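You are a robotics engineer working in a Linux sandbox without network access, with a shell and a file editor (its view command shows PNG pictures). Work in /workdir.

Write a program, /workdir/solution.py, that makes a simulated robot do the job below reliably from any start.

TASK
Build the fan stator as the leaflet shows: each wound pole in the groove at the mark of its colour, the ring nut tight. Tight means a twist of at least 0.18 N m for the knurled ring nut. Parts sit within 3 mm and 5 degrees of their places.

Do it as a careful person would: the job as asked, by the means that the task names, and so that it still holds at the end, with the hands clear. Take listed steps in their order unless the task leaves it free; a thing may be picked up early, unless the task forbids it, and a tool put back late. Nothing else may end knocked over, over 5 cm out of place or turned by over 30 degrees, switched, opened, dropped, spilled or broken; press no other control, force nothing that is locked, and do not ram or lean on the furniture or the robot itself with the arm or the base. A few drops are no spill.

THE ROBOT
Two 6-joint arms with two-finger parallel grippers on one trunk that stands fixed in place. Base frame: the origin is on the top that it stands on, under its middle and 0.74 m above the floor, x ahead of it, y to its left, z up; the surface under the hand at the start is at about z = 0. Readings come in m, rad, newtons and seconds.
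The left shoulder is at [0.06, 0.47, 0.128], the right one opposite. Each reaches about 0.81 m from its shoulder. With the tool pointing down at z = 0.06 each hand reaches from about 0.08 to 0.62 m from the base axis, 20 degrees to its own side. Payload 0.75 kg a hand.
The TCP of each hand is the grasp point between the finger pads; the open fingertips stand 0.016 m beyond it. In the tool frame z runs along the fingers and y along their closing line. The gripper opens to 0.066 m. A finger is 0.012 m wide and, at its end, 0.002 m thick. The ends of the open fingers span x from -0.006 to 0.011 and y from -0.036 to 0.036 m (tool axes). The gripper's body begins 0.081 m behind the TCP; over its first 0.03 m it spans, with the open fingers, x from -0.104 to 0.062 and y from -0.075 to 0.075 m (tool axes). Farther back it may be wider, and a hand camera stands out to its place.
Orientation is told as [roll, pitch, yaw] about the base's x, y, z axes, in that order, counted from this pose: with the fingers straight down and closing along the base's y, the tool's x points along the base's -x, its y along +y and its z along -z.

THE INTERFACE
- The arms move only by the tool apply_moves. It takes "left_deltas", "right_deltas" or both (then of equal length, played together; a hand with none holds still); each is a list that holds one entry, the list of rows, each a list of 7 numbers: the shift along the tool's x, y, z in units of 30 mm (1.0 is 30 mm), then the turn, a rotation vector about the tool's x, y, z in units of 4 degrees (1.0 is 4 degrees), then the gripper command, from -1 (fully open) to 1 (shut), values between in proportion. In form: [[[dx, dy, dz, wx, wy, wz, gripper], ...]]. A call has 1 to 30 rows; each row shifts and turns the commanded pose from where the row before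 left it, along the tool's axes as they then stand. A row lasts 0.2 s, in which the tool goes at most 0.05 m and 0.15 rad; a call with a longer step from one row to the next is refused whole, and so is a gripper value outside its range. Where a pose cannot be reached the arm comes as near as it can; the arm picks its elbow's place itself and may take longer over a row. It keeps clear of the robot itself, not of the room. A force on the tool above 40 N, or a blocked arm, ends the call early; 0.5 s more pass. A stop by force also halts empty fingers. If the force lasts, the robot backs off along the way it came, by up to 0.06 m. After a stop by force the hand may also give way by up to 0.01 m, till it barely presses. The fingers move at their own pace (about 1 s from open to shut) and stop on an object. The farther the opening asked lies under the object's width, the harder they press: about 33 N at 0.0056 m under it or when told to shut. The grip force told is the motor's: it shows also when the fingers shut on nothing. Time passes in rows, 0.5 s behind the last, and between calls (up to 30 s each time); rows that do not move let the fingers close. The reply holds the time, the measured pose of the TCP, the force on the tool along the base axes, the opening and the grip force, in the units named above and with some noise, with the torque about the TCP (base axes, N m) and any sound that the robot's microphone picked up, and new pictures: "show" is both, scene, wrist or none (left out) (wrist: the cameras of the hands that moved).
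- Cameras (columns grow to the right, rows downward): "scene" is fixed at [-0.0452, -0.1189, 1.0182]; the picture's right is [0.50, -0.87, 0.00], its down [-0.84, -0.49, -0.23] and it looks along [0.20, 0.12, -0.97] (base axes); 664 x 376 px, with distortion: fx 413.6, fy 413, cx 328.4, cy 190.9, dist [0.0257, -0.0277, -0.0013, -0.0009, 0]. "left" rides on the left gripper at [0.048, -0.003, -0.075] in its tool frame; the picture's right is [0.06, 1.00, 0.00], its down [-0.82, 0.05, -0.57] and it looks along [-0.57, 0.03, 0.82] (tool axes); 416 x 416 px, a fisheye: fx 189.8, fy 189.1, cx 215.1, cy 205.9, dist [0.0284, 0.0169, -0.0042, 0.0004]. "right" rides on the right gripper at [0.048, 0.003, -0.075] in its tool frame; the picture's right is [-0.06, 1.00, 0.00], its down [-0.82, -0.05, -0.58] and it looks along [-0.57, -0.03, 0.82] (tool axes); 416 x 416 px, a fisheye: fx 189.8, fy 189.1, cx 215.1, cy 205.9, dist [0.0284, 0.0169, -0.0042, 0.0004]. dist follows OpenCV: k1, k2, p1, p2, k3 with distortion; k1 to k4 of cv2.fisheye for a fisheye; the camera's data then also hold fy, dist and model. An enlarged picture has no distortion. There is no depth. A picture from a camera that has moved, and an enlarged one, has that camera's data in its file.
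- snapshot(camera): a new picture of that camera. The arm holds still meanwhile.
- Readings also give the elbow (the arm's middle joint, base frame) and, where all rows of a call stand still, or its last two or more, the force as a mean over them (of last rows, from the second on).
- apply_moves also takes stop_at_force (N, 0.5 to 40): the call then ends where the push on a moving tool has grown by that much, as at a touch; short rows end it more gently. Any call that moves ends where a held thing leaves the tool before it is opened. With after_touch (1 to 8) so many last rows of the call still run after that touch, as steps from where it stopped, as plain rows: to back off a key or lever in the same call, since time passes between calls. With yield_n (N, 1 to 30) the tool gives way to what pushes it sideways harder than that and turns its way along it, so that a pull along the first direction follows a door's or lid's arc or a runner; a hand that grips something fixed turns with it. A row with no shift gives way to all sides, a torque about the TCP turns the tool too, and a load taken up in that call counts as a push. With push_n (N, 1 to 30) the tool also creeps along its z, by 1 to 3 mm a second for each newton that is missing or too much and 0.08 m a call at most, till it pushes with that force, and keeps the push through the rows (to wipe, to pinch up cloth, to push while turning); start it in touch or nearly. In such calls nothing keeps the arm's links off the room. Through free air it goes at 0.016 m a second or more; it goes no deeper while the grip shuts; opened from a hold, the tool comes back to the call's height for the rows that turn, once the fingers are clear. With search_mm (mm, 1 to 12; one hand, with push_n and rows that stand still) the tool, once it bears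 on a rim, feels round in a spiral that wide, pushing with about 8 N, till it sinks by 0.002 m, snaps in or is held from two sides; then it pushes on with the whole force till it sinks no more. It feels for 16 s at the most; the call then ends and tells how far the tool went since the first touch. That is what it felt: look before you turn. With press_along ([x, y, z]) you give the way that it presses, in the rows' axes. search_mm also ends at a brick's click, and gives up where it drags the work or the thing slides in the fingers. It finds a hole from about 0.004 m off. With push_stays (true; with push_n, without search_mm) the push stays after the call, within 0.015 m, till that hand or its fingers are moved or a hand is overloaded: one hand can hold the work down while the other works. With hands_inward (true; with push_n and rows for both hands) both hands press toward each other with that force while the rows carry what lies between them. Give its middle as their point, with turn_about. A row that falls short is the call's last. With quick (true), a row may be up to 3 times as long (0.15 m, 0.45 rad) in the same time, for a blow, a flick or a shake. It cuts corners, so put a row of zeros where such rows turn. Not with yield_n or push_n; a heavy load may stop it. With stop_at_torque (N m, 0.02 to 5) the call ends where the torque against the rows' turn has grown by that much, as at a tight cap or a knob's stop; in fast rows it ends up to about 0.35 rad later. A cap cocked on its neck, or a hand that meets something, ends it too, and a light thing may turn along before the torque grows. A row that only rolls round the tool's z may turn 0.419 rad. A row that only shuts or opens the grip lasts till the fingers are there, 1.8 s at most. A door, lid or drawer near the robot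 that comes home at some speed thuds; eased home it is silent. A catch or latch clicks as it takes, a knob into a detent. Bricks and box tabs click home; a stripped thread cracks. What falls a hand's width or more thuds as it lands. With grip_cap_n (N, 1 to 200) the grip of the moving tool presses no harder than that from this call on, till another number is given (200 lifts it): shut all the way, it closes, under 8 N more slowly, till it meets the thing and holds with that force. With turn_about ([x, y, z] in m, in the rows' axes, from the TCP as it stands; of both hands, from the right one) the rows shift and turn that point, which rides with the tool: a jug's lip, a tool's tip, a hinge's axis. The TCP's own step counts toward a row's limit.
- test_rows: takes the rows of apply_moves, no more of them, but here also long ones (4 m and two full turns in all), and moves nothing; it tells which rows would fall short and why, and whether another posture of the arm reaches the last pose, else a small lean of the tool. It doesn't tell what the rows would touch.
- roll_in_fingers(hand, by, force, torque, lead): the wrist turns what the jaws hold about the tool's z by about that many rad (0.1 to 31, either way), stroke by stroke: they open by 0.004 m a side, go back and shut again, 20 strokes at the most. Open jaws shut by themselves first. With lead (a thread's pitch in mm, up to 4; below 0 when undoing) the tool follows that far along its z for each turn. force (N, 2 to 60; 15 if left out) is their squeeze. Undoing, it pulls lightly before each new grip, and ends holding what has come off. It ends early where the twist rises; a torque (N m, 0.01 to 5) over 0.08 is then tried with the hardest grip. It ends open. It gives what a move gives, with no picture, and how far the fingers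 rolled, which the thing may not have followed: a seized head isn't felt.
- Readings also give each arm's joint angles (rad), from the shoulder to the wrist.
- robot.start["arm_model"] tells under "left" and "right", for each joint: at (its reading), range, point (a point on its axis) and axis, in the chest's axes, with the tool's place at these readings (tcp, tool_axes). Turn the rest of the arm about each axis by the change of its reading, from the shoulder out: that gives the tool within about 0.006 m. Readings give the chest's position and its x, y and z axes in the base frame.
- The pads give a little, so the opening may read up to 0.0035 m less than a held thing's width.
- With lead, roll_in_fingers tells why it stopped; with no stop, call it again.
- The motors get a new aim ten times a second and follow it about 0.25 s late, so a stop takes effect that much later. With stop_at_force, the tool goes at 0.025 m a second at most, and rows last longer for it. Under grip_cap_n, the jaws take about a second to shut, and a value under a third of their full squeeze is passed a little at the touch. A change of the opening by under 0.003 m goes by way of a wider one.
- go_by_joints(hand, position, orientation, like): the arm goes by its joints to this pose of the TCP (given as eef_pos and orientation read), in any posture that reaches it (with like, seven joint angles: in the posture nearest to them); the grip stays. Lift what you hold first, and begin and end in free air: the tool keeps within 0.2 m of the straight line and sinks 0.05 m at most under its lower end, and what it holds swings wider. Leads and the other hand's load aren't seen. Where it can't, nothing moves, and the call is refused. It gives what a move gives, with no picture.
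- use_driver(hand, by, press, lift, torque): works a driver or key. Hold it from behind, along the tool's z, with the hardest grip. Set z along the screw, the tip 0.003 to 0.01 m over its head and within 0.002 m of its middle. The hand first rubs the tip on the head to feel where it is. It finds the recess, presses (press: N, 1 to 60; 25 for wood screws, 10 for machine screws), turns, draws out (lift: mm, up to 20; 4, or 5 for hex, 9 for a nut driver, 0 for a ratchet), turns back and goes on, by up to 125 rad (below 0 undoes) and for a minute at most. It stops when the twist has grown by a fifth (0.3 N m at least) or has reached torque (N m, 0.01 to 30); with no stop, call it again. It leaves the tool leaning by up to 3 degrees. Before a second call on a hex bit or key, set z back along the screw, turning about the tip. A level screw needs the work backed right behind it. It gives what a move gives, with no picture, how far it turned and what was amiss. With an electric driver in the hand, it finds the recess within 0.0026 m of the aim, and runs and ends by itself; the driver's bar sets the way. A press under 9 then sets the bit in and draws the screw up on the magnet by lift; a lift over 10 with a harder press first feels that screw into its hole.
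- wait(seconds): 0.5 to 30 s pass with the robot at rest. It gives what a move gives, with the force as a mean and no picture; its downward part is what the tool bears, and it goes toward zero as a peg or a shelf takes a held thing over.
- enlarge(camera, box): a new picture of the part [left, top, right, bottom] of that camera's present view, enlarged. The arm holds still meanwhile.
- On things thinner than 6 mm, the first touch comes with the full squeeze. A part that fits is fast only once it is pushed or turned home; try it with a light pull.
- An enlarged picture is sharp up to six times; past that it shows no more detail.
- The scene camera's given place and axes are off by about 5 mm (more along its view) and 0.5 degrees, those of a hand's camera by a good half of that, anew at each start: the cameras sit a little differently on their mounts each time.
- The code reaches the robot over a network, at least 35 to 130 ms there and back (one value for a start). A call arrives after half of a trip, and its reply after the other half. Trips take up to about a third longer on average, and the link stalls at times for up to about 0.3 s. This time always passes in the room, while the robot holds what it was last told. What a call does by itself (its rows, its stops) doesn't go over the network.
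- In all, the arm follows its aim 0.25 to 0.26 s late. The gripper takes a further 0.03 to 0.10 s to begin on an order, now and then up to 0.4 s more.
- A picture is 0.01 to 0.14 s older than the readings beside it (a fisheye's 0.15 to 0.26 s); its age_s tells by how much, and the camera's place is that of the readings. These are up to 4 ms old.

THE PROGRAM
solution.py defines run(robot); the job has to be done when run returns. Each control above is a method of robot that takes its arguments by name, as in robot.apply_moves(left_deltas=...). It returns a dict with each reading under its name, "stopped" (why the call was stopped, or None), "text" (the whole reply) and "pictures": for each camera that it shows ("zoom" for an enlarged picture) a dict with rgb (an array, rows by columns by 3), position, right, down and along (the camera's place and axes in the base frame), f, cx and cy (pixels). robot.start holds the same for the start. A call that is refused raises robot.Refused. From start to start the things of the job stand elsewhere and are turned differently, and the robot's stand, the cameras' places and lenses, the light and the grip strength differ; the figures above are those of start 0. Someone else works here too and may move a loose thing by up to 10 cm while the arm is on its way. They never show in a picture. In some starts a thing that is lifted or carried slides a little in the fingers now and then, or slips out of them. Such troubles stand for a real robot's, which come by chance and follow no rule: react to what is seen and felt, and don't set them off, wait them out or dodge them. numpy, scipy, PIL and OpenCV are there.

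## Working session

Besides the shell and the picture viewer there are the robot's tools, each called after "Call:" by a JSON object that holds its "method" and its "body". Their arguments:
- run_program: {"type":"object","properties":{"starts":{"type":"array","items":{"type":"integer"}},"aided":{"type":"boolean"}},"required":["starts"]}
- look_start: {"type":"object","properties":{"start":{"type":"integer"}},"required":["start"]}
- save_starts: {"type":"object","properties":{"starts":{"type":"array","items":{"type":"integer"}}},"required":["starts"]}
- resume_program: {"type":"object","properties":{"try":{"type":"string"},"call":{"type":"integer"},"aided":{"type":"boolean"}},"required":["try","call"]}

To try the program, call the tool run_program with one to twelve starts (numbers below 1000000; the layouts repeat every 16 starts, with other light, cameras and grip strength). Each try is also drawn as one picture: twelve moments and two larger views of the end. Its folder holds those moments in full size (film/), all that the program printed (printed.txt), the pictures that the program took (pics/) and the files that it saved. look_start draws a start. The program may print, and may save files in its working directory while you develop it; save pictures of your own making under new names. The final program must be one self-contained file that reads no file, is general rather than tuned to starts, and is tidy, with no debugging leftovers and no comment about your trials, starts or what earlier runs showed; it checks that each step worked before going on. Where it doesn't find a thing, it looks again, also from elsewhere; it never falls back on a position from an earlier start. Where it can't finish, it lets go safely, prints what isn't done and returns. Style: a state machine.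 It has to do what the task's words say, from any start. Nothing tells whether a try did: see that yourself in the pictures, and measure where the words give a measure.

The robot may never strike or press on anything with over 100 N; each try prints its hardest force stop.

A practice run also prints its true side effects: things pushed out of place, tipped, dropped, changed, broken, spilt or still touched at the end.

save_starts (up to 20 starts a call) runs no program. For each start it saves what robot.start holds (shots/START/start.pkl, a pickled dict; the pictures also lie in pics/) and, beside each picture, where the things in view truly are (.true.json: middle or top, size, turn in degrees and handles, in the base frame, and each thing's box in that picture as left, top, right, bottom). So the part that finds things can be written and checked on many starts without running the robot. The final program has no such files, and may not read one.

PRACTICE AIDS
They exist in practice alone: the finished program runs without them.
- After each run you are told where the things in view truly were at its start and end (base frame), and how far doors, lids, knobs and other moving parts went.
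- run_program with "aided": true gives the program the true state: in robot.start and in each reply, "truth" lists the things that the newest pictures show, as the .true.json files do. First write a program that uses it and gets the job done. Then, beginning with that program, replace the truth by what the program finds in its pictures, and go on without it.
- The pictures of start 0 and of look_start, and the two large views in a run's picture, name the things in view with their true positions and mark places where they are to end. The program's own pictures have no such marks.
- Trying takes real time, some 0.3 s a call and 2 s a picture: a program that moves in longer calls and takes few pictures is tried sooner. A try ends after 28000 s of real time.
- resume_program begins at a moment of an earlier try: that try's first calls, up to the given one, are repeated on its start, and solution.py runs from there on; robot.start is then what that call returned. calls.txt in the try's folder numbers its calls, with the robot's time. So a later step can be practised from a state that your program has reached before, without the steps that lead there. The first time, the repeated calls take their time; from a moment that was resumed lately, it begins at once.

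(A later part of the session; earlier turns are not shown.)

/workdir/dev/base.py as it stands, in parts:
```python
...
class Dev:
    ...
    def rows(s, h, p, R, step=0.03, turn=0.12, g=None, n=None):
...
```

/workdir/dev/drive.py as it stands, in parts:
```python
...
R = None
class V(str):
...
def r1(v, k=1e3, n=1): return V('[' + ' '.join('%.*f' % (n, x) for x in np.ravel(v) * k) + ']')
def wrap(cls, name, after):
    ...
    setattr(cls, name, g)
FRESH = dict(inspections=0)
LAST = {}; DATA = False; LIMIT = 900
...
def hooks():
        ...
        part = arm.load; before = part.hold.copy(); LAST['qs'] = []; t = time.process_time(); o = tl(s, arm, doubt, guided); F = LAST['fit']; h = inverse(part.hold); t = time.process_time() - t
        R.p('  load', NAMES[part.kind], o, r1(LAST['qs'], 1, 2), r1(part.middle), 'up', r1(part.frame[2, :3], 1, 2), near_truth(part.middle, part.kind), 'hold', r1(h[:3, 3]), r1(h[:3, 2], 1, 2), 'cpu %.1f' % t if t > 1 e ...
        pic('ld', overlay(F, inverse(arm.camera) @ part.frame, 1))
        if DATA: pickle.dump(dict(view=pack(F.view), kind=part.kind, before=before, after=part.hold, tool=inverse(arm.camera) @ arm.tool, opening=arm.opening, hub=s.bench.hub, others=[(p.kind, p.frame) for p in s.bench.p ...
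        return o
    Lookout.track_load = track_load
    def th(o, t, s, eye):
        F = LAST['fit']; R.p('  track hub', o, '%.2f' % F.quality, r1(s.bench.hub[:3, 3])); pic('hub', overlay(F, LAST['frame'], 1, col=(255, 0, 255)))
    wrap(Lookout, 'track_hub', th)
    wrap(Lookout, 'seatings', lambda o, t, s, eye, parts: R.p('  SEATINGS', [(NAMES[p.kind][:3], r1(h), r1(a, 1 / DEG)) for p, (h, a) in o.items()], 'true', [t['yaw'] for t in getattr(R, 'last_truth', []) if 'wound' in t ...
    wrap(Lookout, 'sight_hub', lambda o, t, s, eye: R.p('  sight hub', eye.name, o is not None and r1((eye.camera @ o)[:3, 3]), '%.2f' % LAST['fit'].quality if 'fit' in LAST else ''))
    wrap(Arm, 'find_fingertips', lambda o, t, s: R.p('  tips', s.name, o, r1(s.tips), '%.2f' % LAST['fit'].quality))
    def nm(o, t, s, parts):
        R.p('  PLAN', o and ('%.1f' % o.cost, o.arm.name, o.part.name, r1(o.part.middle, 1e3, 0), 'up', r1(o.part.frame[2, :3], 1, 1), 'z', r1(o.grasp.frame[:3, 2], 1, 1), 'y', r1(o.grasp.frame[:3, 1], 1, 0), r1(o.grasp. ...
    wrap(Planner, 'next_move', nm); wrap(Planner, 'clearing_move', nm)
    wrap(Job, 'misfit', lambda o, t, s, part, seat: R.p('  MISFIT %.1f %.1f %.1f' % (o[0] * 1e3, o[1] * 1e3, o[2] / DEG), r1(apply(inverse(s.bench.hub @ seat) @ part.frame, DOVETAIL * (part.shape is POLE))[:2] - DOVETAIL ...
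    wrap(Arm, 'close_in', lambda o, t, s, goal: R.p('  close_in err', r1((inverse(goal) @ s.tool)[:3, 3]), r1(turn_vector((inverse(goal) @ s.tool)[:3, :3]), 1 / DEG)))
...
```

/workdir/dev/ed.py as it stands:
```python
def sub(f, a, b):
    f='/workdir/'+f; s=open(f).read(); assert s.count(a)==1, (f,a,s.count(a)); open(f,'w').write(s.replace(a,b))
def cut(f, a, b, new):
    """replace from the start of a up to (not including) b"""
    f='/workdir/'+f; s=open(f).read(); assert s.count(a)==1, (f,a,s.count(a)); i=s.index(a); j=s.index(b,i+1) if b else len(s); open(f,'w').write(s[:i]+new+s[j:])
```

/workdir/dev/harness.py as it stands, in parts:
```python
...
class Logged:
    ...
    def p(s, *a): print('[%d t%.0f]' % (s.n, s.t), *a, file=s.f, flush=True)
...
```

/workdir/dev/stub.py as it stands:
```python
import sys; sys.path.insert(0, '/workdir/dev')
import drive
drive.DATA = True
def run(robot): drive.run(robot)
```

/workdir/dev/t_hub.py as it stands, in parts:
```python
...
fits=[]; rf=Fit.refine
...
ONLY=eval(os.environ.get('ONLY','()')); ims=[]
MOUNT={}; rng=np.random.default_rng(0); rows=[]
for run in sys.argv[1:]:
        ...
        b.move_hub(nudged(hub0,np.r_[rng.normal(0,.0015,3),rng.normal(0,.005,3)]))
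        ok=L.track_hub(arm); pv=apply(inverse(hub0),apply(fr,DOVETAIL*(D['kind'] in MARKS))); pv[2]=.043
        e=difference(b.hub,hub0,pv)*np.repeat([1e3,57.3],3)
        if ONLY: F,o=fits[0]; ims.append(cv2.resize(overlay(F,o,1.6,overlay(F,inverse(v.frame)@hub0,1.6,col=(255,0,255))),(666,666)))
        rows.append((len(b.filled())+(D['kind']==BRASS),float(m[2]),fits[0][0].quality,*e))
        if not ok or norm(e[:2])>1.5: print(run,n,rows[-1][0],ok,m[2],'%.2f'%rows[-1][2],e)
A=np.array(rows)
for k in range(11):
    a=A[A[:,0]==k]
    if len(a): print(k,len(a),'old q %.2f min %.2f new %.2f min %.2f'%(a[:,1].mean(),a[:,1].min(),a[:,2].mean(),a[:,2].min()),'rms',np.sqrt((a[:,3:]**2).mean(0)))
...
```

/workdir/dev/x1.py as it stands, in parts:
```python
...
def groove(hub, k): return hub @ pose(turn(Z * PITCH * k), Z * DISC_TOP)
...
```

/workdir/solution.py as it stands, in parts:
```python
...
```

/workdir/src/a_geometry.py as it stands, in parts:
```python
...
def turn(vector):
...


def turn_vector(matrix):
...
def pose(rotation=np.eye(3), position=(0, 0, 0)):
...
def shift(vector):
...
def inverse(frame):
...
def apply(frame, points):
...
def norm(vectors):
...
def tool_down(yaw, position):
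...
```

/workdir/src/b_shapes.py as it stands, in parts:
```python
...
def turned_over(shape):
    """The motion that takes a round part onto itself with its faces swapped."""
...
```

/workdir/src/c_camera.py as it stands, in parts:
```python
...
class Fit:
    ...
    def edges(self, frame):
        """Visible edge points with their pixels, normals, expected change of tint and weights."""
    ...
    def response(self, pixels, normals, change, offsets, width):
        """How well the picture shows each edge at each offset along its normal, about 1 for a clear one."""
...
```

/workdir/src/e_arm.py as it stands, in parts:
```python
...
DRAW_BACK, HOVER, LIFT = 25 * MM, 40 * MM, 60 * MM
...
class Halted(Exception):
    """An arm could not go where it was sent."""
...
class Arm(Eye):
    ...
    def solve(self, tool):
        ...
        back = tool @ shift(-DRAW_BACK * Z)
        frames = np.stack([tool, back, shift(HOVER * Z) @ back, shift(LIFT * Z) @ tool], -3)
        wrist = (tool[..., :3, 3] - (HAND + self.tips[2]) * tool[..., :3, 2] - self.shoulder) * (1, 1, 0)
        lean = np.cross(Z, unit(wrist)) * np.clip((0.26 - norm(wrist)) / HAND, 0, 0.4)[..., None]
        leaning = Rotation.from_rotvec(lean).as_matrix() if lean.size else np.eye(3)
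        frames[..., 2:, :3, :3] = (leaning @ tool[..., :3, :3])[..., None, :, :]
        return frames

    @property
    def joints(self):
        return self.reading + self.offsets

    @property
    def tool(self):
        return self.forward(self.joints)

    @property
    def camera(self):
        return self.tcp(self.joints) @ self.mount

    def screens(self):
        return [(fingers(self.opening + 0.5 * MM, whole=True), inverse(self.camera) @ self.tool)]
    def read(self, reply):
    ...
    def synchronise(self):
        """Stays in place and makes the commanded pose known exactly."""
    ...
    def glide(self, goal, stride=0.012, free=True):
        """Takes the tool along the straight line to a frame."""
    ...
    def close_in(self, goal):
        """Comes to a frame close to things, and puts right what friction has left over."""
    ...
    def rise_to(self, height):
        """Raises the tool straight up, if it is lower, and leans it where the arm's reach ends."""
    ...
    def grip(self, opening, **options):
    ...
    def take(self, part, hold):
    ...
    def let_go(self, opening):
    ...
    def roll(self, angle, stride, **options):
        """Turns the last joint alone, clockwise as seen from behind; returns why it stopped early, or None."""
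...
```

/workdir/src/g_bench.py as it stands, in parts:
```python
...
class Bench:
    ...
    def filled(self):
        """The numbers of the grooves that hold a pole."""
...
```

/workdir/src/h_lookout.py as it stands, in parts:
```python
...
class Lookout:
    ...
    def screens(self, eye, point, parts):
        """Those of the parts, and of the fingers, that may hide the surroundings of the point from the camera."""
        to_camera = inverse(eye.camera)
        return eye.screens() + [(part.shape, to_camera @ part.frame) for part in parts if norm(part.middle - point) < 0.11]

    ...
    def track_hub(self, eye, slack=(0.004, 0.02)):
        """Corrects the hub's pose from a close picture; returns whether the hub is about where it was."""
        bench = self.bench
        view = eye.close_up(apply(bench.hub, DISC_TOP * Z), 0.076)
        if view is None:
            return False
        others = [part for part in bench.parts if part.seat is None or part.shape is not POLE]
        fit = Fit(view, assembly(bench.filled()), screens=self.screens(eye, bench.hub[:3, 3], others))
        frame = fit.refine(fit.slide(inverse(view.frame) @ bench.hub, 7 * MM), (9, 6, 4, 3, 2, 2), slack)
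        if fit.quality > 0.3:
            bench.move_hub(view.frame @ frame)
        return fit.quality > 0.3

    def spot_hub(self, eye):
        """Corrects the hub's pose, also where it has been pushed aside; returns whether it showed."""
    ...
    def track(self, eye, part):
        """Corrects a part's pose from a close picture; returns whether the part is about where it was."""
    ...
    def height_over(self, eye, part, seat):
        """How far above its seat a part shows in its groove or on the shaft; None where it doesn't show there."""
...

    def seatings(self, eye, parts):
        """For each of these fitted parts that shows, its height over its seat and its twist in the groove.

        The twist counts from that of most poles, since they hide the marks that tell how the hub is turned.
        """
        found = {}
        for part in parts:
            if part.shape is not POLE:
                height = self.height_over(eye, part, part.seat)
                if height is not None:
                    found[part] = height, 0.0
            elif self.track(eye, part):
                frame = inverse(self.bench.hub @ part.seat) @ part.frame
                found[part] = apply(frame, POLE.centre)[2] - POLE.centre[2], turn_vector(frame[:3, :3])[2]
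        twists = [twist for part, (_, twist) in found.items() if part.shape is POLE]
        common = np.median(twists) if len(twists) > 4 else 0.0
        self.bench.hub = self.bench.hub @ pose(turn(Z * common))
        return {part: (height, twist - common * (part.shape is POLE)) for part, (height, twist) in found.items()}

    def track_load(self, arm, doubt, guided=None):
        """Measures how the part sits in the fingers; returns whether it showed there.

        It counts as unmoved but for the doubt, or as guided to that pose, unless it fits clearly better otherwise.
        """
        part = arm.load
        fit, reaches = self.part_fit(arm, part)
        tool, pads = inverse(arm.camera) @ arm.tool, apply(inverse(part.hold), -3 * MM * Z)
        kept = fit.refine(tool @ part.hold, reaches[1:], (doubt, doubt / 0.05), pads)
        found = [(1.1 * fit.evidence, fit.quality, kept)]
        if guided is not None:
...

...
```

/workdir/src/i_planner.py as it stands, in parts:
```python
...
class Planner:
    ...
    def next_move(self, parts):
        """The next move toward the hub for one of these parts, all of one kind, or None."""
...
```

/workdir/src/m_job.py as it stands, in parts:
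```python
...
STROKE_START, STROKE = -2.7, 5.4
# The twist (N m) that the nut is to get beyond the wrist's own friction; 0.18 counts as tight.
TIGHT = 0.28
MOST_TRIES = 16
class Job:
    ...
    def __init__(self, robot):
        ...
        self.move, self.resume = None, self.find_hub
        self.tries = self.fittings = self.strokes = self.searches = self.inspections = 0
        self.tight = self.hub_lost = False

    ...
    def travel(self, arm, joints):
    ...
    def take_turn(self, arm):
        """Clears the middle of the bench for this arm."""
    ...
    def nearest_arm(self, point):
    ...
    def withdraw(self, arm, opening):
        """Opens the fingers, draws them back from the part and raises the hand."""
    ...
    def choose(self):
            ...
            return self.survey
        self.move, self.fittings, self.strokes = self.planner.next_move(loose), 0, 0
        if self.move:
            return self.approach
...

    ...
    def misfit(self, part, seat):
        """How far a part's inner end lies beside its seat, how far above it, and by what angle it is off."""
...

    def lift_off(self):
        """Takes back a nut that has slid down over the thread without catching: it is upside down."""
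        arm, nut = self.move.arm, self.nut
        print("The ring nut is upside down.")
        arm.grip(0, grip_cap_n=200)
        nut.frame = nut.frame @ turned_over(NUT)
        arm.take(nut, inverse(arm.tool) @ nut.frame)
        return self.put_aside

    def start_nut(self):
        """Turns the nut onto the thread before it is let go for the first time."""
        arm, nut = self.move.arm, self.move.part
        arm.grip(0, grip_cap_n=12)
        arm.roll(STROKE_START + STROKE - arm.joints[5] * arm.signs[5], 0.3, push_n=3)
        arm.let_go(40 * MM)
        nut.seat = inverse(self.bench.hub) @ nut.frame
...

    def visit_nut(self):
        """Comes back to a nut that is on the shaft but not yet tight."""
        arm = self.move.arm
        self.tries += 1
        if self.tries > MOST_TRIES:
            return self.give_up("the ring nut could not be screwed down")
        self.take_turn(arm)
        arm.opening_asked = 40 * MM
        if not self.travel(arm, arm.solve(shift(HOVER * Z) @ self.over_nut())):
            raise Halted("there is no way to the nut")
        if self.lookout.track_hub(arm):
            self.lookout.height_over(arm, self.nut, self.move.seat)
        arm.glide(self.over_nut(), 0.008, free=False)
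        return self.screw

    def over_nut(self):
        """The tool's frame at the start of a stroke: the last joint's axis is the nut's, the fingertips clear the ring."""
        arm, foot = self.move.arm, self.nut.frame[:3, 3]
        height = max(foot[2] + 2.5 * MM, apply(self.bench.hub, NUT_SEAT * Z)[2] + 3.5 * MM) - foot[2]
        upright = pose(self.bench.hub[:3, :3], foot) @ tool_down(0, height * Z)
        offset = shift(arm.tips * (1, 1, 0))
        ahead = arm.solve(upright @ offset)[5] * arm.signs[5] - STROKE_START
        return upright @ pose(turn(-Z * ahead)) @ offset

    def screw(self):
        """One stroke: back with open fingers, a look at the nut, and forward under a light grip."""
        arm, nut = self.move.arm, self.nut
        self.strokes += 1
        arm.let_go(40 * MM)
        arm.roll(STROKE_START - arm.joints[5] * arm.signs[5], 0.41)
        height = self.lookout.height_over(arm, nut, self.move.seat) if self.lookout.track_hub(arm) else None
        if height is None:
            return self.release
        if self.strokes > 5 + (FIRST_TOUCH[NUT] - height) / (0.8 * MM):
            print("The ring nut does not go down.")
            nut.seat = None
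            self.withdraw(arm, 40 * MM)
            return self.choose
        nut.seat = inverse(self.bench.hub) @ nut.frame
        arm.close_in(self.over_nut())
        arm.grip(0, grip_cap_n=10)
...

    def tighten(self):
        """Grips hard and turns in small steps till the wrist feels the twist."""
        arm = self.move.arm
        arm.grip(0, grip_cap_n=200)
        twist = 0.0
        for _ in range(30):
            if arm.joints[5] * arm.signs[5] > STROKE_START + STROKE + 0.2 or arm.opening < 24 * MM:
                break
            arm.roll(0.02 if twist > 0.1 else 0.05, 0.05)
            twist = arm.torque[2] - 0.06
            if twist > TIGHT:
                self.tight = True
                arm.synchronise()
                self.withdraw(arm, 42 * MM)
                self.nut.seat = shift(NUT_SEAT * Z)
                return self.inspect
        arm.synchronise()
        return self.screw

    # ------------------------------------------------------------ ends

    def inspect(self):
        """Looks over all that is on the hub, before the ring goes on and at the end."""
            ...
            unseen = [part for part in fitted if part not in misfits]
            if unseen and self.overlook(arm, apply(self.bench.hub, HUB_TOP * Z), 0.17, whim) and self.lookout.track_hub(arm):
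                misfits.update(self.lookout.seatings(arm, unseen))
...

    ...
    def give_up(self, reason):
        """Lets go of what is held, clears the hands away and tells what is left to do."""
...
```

View /tmp/m.png

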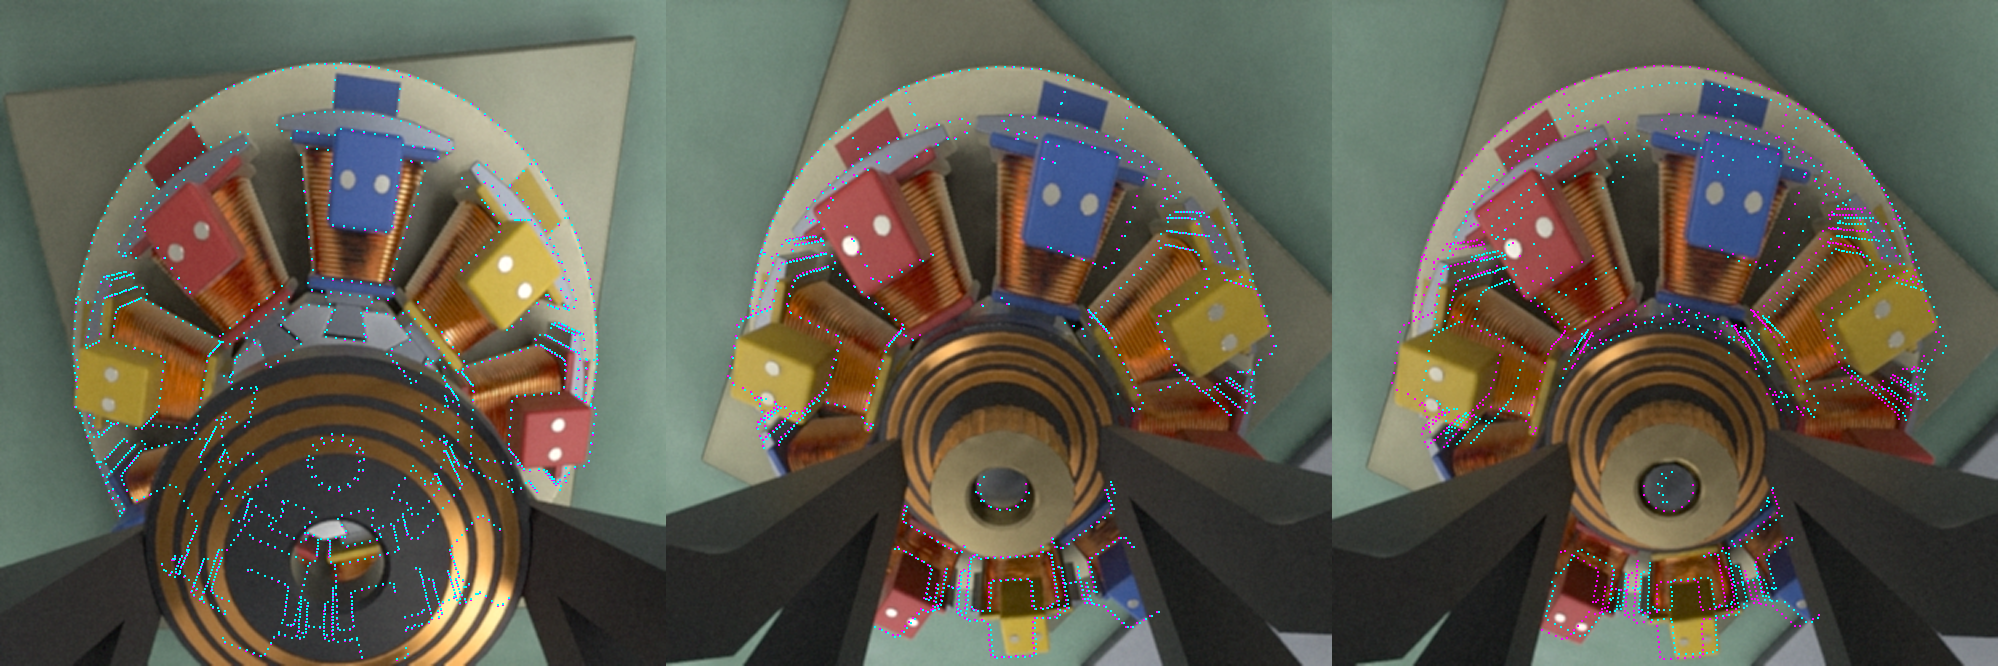

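```bash
cd /workdir/dev && grep SEATINGS ../runs/035_start28/log.txt | sed 's/.*true//' ; sed -i 's/norm(part.middle - point) < 0.11\]/norm(part.middle - point) < 0.15]/; s/fit.quality > 0.3:/fit.quality > 0.26:/; s/return fit.quality > 0.3$/return fit.quality > 0.26/' ../src/h_lookout.py && grep -n "0\.26" ../src/h_lookout.py && python - <<'E'
s=open('t_hub.py').read()
s=s.replace("ok=L.track_hub(arm);","ok=L.spot_hub(arm);")
s=s.replace("        rows.append(","""        F,o=fits[0]
        if len(b.filled())>5 and ok:
            pts,px,nr,ch,ln=F.edges(o); r=F.response(px,nr,ch,np.arange(-3,3.01)/2,1.5); best=r.argmax(1); st=np.clip((r.max(1)-.06)/.3,0,1)*(best>0)*(best<6)
            for c,s_,l_ in zip(ch,st,ln):
                key=tuple(np.abs(c).round(3).tolist()); T.setdefault(key,np.zeros(2)); T[key]+=(s_*l_,l_)
        rows.append(""",1).replace("MOUNT={};","T={}; MOUNT={};")
s+="""names='NOTHING STEEL PLASTIC COPPER CREAM RED YELLOW BLUE BLACK BRASS TRACK TIN'.split()
N={tuple(np.abs(np.float32(COLOUR[a])-np.float32(COLOUR[c])).round(3).tolist()):names[a]+'-'+names[c] for a in(7,6,5,4,3,1,0) for c in(7,6,5,4,3,1,0)}
for k,(a,c) in sorted(T.items(),key=lambda e:-e[1][1])[:14]: print(N.get(k),'%.0f %.2f'%(c,a/c))
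"""
open('t_hub.py','w').write(s)
E
time python t_hub.py 035_start17 035_start24 035_start26 035_start28 2>&1 | tail -42
```

```text
 [60.0, -139.0, 139.0, -179.0, -25.0, 21.0, -60.0, 100.0, -100.0]
 [60.0, -139.0, 139.0, -179.0, -20.0, 21.0, -60.0, 100.0, -100.0]
 [60.0, -139.0, 139.0, -179.0, -20.0, 21.0, -60.0, 100.0, -100.0]
48:        if fit.quality > 0.26:
50:        return fit.quality > 0.26
035_start28 260 5 True 0.53 0.42 [ 0.68 -2.18 -2.89 -0.66  0.3   0.06]
0 11 old q 0.72 min 0.68 new 0.72 min 0.69 rms [0.01 0.01 0.02 0.01 0.01 0.03]
1 16 old q 0.71 min 0.65 new 0.63 min 0.55 rms [0.02 0.02 0.03 0.02 0.02 0.07]
2 16 old q 0.72 min 0.66 new 0.58 min 0.54 rms [0.03 0.05 0.04 0.04 0.03 0.15]
3 9 old q 0.70 min 0.66 new 0.54 min 0.51 rms [0.05 0.06 0.12 0.05 0.06 0.18]
4 8 old q 0.67 min 0.64 new 0.50 min 0.47 rms [0.07 0.1  0.18 0.04 0.05 0.19]
5 9 old q 0.55 min 0.40 new 0.43 min 0.37 rms [0.27 0.75 1.   0.24 0.19 0.17]
6 19 old q 0.72 min 0.69 new 0.44 min 0.40 rms [0.06 0.09 0.54 0.15 0.21 0.17]
7 9 old q 0.67 min 0.59 new 0.39 min 0.31 rms [0.06 0.18 0.46 0.2  0.1  0.3 ]
8 17 old q 0.64 min 0.39 new 0.39 min 0.32 rms [0.22 0.38 0.59 0.38 0.16 0.42]
9 12 old q 0.51 min 0.37 new 0.35 min 0.30 rms [0.16 0.32 0.31 0.42 0.29 0.15]
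10 23 old q 0.52 min 0.40 new 0.37 min 0.32 rms [0.22 0.37 0.26 0.47 0.29 1.69]
NOTHING-NOTHING 9064 0.71
COPPER-YELLOW 6614 0.57
STEEL-CREAM 6588 0.65
NOTHING-CREAM 5994 0.94
COPPER-RED 5863 0.34
STEEL-YELLOW 4533 0.50
STEEL-RED 4210 0.46
COPPER-CREAM 2831 0.35
NOTHING-YELLOW 2682 0.53
COPPER-BLUE 2590 0.43
CREAM-BLUE 2344 0.66
CREAM-YELLOW 2283 0.41
NOTHING-STEEL 2217 0.55
NOTHING-RED 2138 0.60
real	1m24.342s
user	2m18.405s
sys	0m6.759s
```

```bash
cd /workdir/dev && cat > /tmp/e.py <<'E'
import sys; sys.path.insert(0,'/workdir/dev')
from ed import *
H='src/h_lookout.py'; J='src/m_job.py'
cut(H,'    def seatings(self','    def track_load','''    def seatings(self, eye, parts):
        """For each of these fitted parts that shows, its height over its seat and its twist in the groove."""
        found = {}
        for part in parts:
            if part.shape is not POLE:
                height = self.height_over(eye, part, part.seat)
                if height is not None:
                    found[part] = height, 0.0
            elif self.track(eye, part):
                frame = inverse(self.bench.hub @ part.seat) @ part.frame
                found[part] = apply(frame, POLE.centre)[2] - POLE.centre[2], turn_vector(frame[:3, :3])[2]
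        return found

''')
sub(J,'self.tries = self.fittings = self.strokes = self.searches = self.inspections = 0','self.tries = self.fittings = self.searches = self.inspections = 0\n        self.nut_heights = []')
sub(J,'''        self.move, self.fittings, self.strokes = self.planner.next_move(loose), 0, 0
''','''        if kind == BRASS and (np.array(self.misfit(loose[0], shift(NUT_SEAT * Z))) < (4 * MM, 20 * MM, 6 * DEG)).all():
            loose[0].seat = inverse(self.bench.hub) @ loose[0].frame
            return self.visit_nut
        self.move, self.fittings, self.nut_heights = self.planner.next_move(loose), 0, []
''')
cut(J,'    def lift_off(self):','    def start_nut','''    def lift_off(self):
        """Takes back, with a light pull, a nut that the thread has not caught; one that slid over it is upside down."""
        arm, nut = self.move.arm, self.nut
        print("The thread has not caught the ring nut.")
        if self.misfit(nut, self.move.seat)[1] < 6 * MM:
            nut.frame = nut.frame @ turned_over(NUT)
        arm.grip(0, grip_cap_n=6)
        arm.take(nut, inverse(arm.tool) @ nut.frame)
        arm.rise_to(arm.tool[2, 3] + 15 * MM)
        arm.grip(0, grip_cap_n=200)
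        return self.put_aside

''')
cut(J,'    def visit_nut(self):','    def tighten','''    def visit_nut(self):
        """Comes back to a nut that is on the shaft but not yet tight."""
        arm = self.nearest_arm(self.nut.middle)
        self.move = Move(0, arm, self.nut, self.planner.grasps[NUT][0], None, shift(NUT_SEAT * Z))
        self.tries += 1
        if self.tries > MOST_TRIES:
            return self.give_up("the ring nut could not be screwed down")
        self.take_turn(arm)
        arm.opening_asked = 42 * MM
        if not self.travel(arm, arm.solve(shift(HOVER * Z) @ self.over_nut())):
            raise Halted("there is no way to the nut")
        if self.nut_height() is None:
            return self.check_seat
        arm.glide(self.over_nut(), 0.008, free=False)
        return self.screw

    def nut_height(self):
        arm = self.move.arm
        return self.lookout.height_over(arm, self.nut, self.move.seat) if self.lookout.spot_hub(arm) else None

    def over_nut(self, roll=STROKE_START):
        """The tool's frame at this roll of the last joint, about on the nut's axis; the fingertips clear the ring."""
        arm, foot = self.move.arm, self.nut.frame[:3, 3]
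        height = max(foot[2] + 2.5 * MM, apply(self.bench.hub, NUT_SEAT * Z)[2] + 3.5 * MM) - foot[2]
        upright = pose(self.bench.hub[:3, :3], foot) @ tool_down(0, height * Z)
        offset = shift(arm.tips * (0.65, 1, 0))
        ahead = arm.solve(upright @ offset)[5] * arm.signs[5] - roll
        return upright @ pose(turn(-Z * ahead)) @ offset

    def off_nut(self):
        """How far the fingers have got beside the nut."""
        arm = self.move.arm
        return norm((self.over_nut(arm.rolled) - arm.tool)[:2, 3])

    def screw(self):
        """One stroke: back with open fingers, a look at the nut, and forward under a moderate grip."""
        arm, heights = self.move.arm, self.nut_heights
        arm.let_go(42 * MM)
        if self.off_nut() > 4 * MM:
            arm.glide(self.over_nut(arm.rolled), 0.005, free=False)
        arm.roll(STROKE_START - arm.rolled, 0.41)
        height = self.nut_height()
        if height is None:
            return self.release
        if len(heights) > 30:
            return self.give_up("the ring nut does not go down")
        heights.append(height)
        self.nut.seat = inverse(self.bench.hub) @ self.nut.frame
        arm.close_in(self.over_nut())
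        if len(heights) > 5 and (max(heights[-6:]) < 2.5 * MM or min(heights[-6:]) > 9.5 * MM):
            return self.lift_off
        arm.grip(0, grip_cap_n=18)
        if abs(arm.opening - 27 * MM) > 3 * MM:
            return self.release
        if abs(apply(inverse(arm.tool), self.nut.middle)[0]) > 5.5 * MM:
            return self.screw
        if height > 10 * MM:
            arm.roll(STROKE, 0.3, push_n=3)
            return self.screw
        if height > 3 * MM:
            return self.tighten if arm.roll(STROKE, 0.19, stop_at_torque=0.12) else self.screw
        return self.tighten if arm.roll(STROKE - 1, 0.1, stop_at_torque=0.12) else self.screw

''')
cut(J,'    def tighten(self):','    # ------------------------------------------------------------ ends','''    def tighten(self):
        """Grips hard and turns in small steps till the wrist feels the twist."""
        arm = self.move.arm
        if arm.opening < 26 * MM or self.off_nut() > 7 * MM:
            return self.screw
        arm.grip(0, grip_cap_n=200)
        twist = 0.0
        for _ in range(30):
            if arm.rolled > STROKE_START + STROKE + 0.2 or arm.opening < 25 * MM:
                break
            arm.roll(0.02 if twist > 0.1 else 0.05, 0.05)
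            twist = arm.torque[2] - 0.06
            if twist > TIGHT:
                self.tight = True
                arm.synchronise()
                self.withdraw(arm, 42 * MM)
                self.nut.seat = shift(NUT_SEAT * Z)
                return self.inspect
        arm.synchronise()
        return self.screw

''')
sub(J,'arm.roll(STROKE_START + STROKE - arm.joints[5] * arm.signs[5], 0.3, push_n=3)\n        arm.let_go(40 * MM)','arm.roll(STROKE_START + STROKE - arm.rolled, 0.3, push_n=3)\n        arm.let_go(42 * MM)')
sub(J,'0.17, whim) and self.lookout.track_hub(arm):','0.17, whim) and self.lookout.spot_hub(arm):')
sub('src/e_arm.py','''    @property
    def camera(self):''','''    @property
    def rolled(self):
        return self.joints[5] * self.signs[5]

    @property
    def camera(self):''')
sub('dev/drive.py','FRESH = dict(inspections=0)','FRESH = dict(inspections=0, nut_heights=[])')
sub('dev/drive.py','def th(o, t, s, eye):','def th(o, t, s, eye, slack=0):')
sub('dev/drive.py',"    wrap(Lookout, 'track_hub', th)","    wrap(Lookout, 'track_hub', th); wrap(Lookout, 'search_hub', lambda o, t, s, eye: R.p('  SEARCH hub', eye.name, o, r1(s.bench.hub[:3, 3]), 'cpu %.1f' % t))")
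E
python /tmp/e.py; sed -n '/^\[578/,/^\[612/p' ../runs/035_start26/log.txt | cut -c1-170 | sed "s/'head pan.*\]'//" | awk '{print $NF}' | tr '\n' ' '
```

```text
1029 0.03 0.2 0.22 0.23 0.25 0.27 0.31 0.27 0.3 0.33 0.32 0.32 0.34 0.3 0.32 0.34 0.34 0.26 0.21 0.23 0.29 0.24 0.27 0.32 0.3 0.29 0.3 0.07 0.18 0.22 0.22 1089 0.0 -0.01 
```

```bash
cd /workdir/dev && cat > /tmp/e.py <<'E'
import sys; sys.path.insert(0,'/workdir/dev')
from ed import *
J='src/m_job.py'
cut(J,'        twist = 0.0\n        for _ in range(30):','                self.tight = True','''        twists = [0.0]
        while len(twists) < 30 and arm.rolled < STROKE_START + STROKE + 0.2 and arm.opening > 25 * MM:
            arm.roll(0.02 if twists[-1] > 0.1 else 0.05, 0.05)
            twists.append(arm.torque[2] - WRIST_FRICTION)
            if twists[-1] > AMPLE_TWIST or sum(twist > SAFE_TWIST for twist in twists) > 5:
''')
cut(J,'# The twist (N m) that the nut is to get','MOST_TRIES','''# Twists in N m: 0.18 counts as tight. The nut gets an ample one, or a safe one again and again where the pads slip first.
AMPLE_TWIST, SAFE_TWIST, WRIST_FRICTION = 0.28, 0.22, 0.06
''')
E
python /tmp/e.py; cp stub.py ../solution.py; python -c "import lib"
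```

```text
(no output)
```

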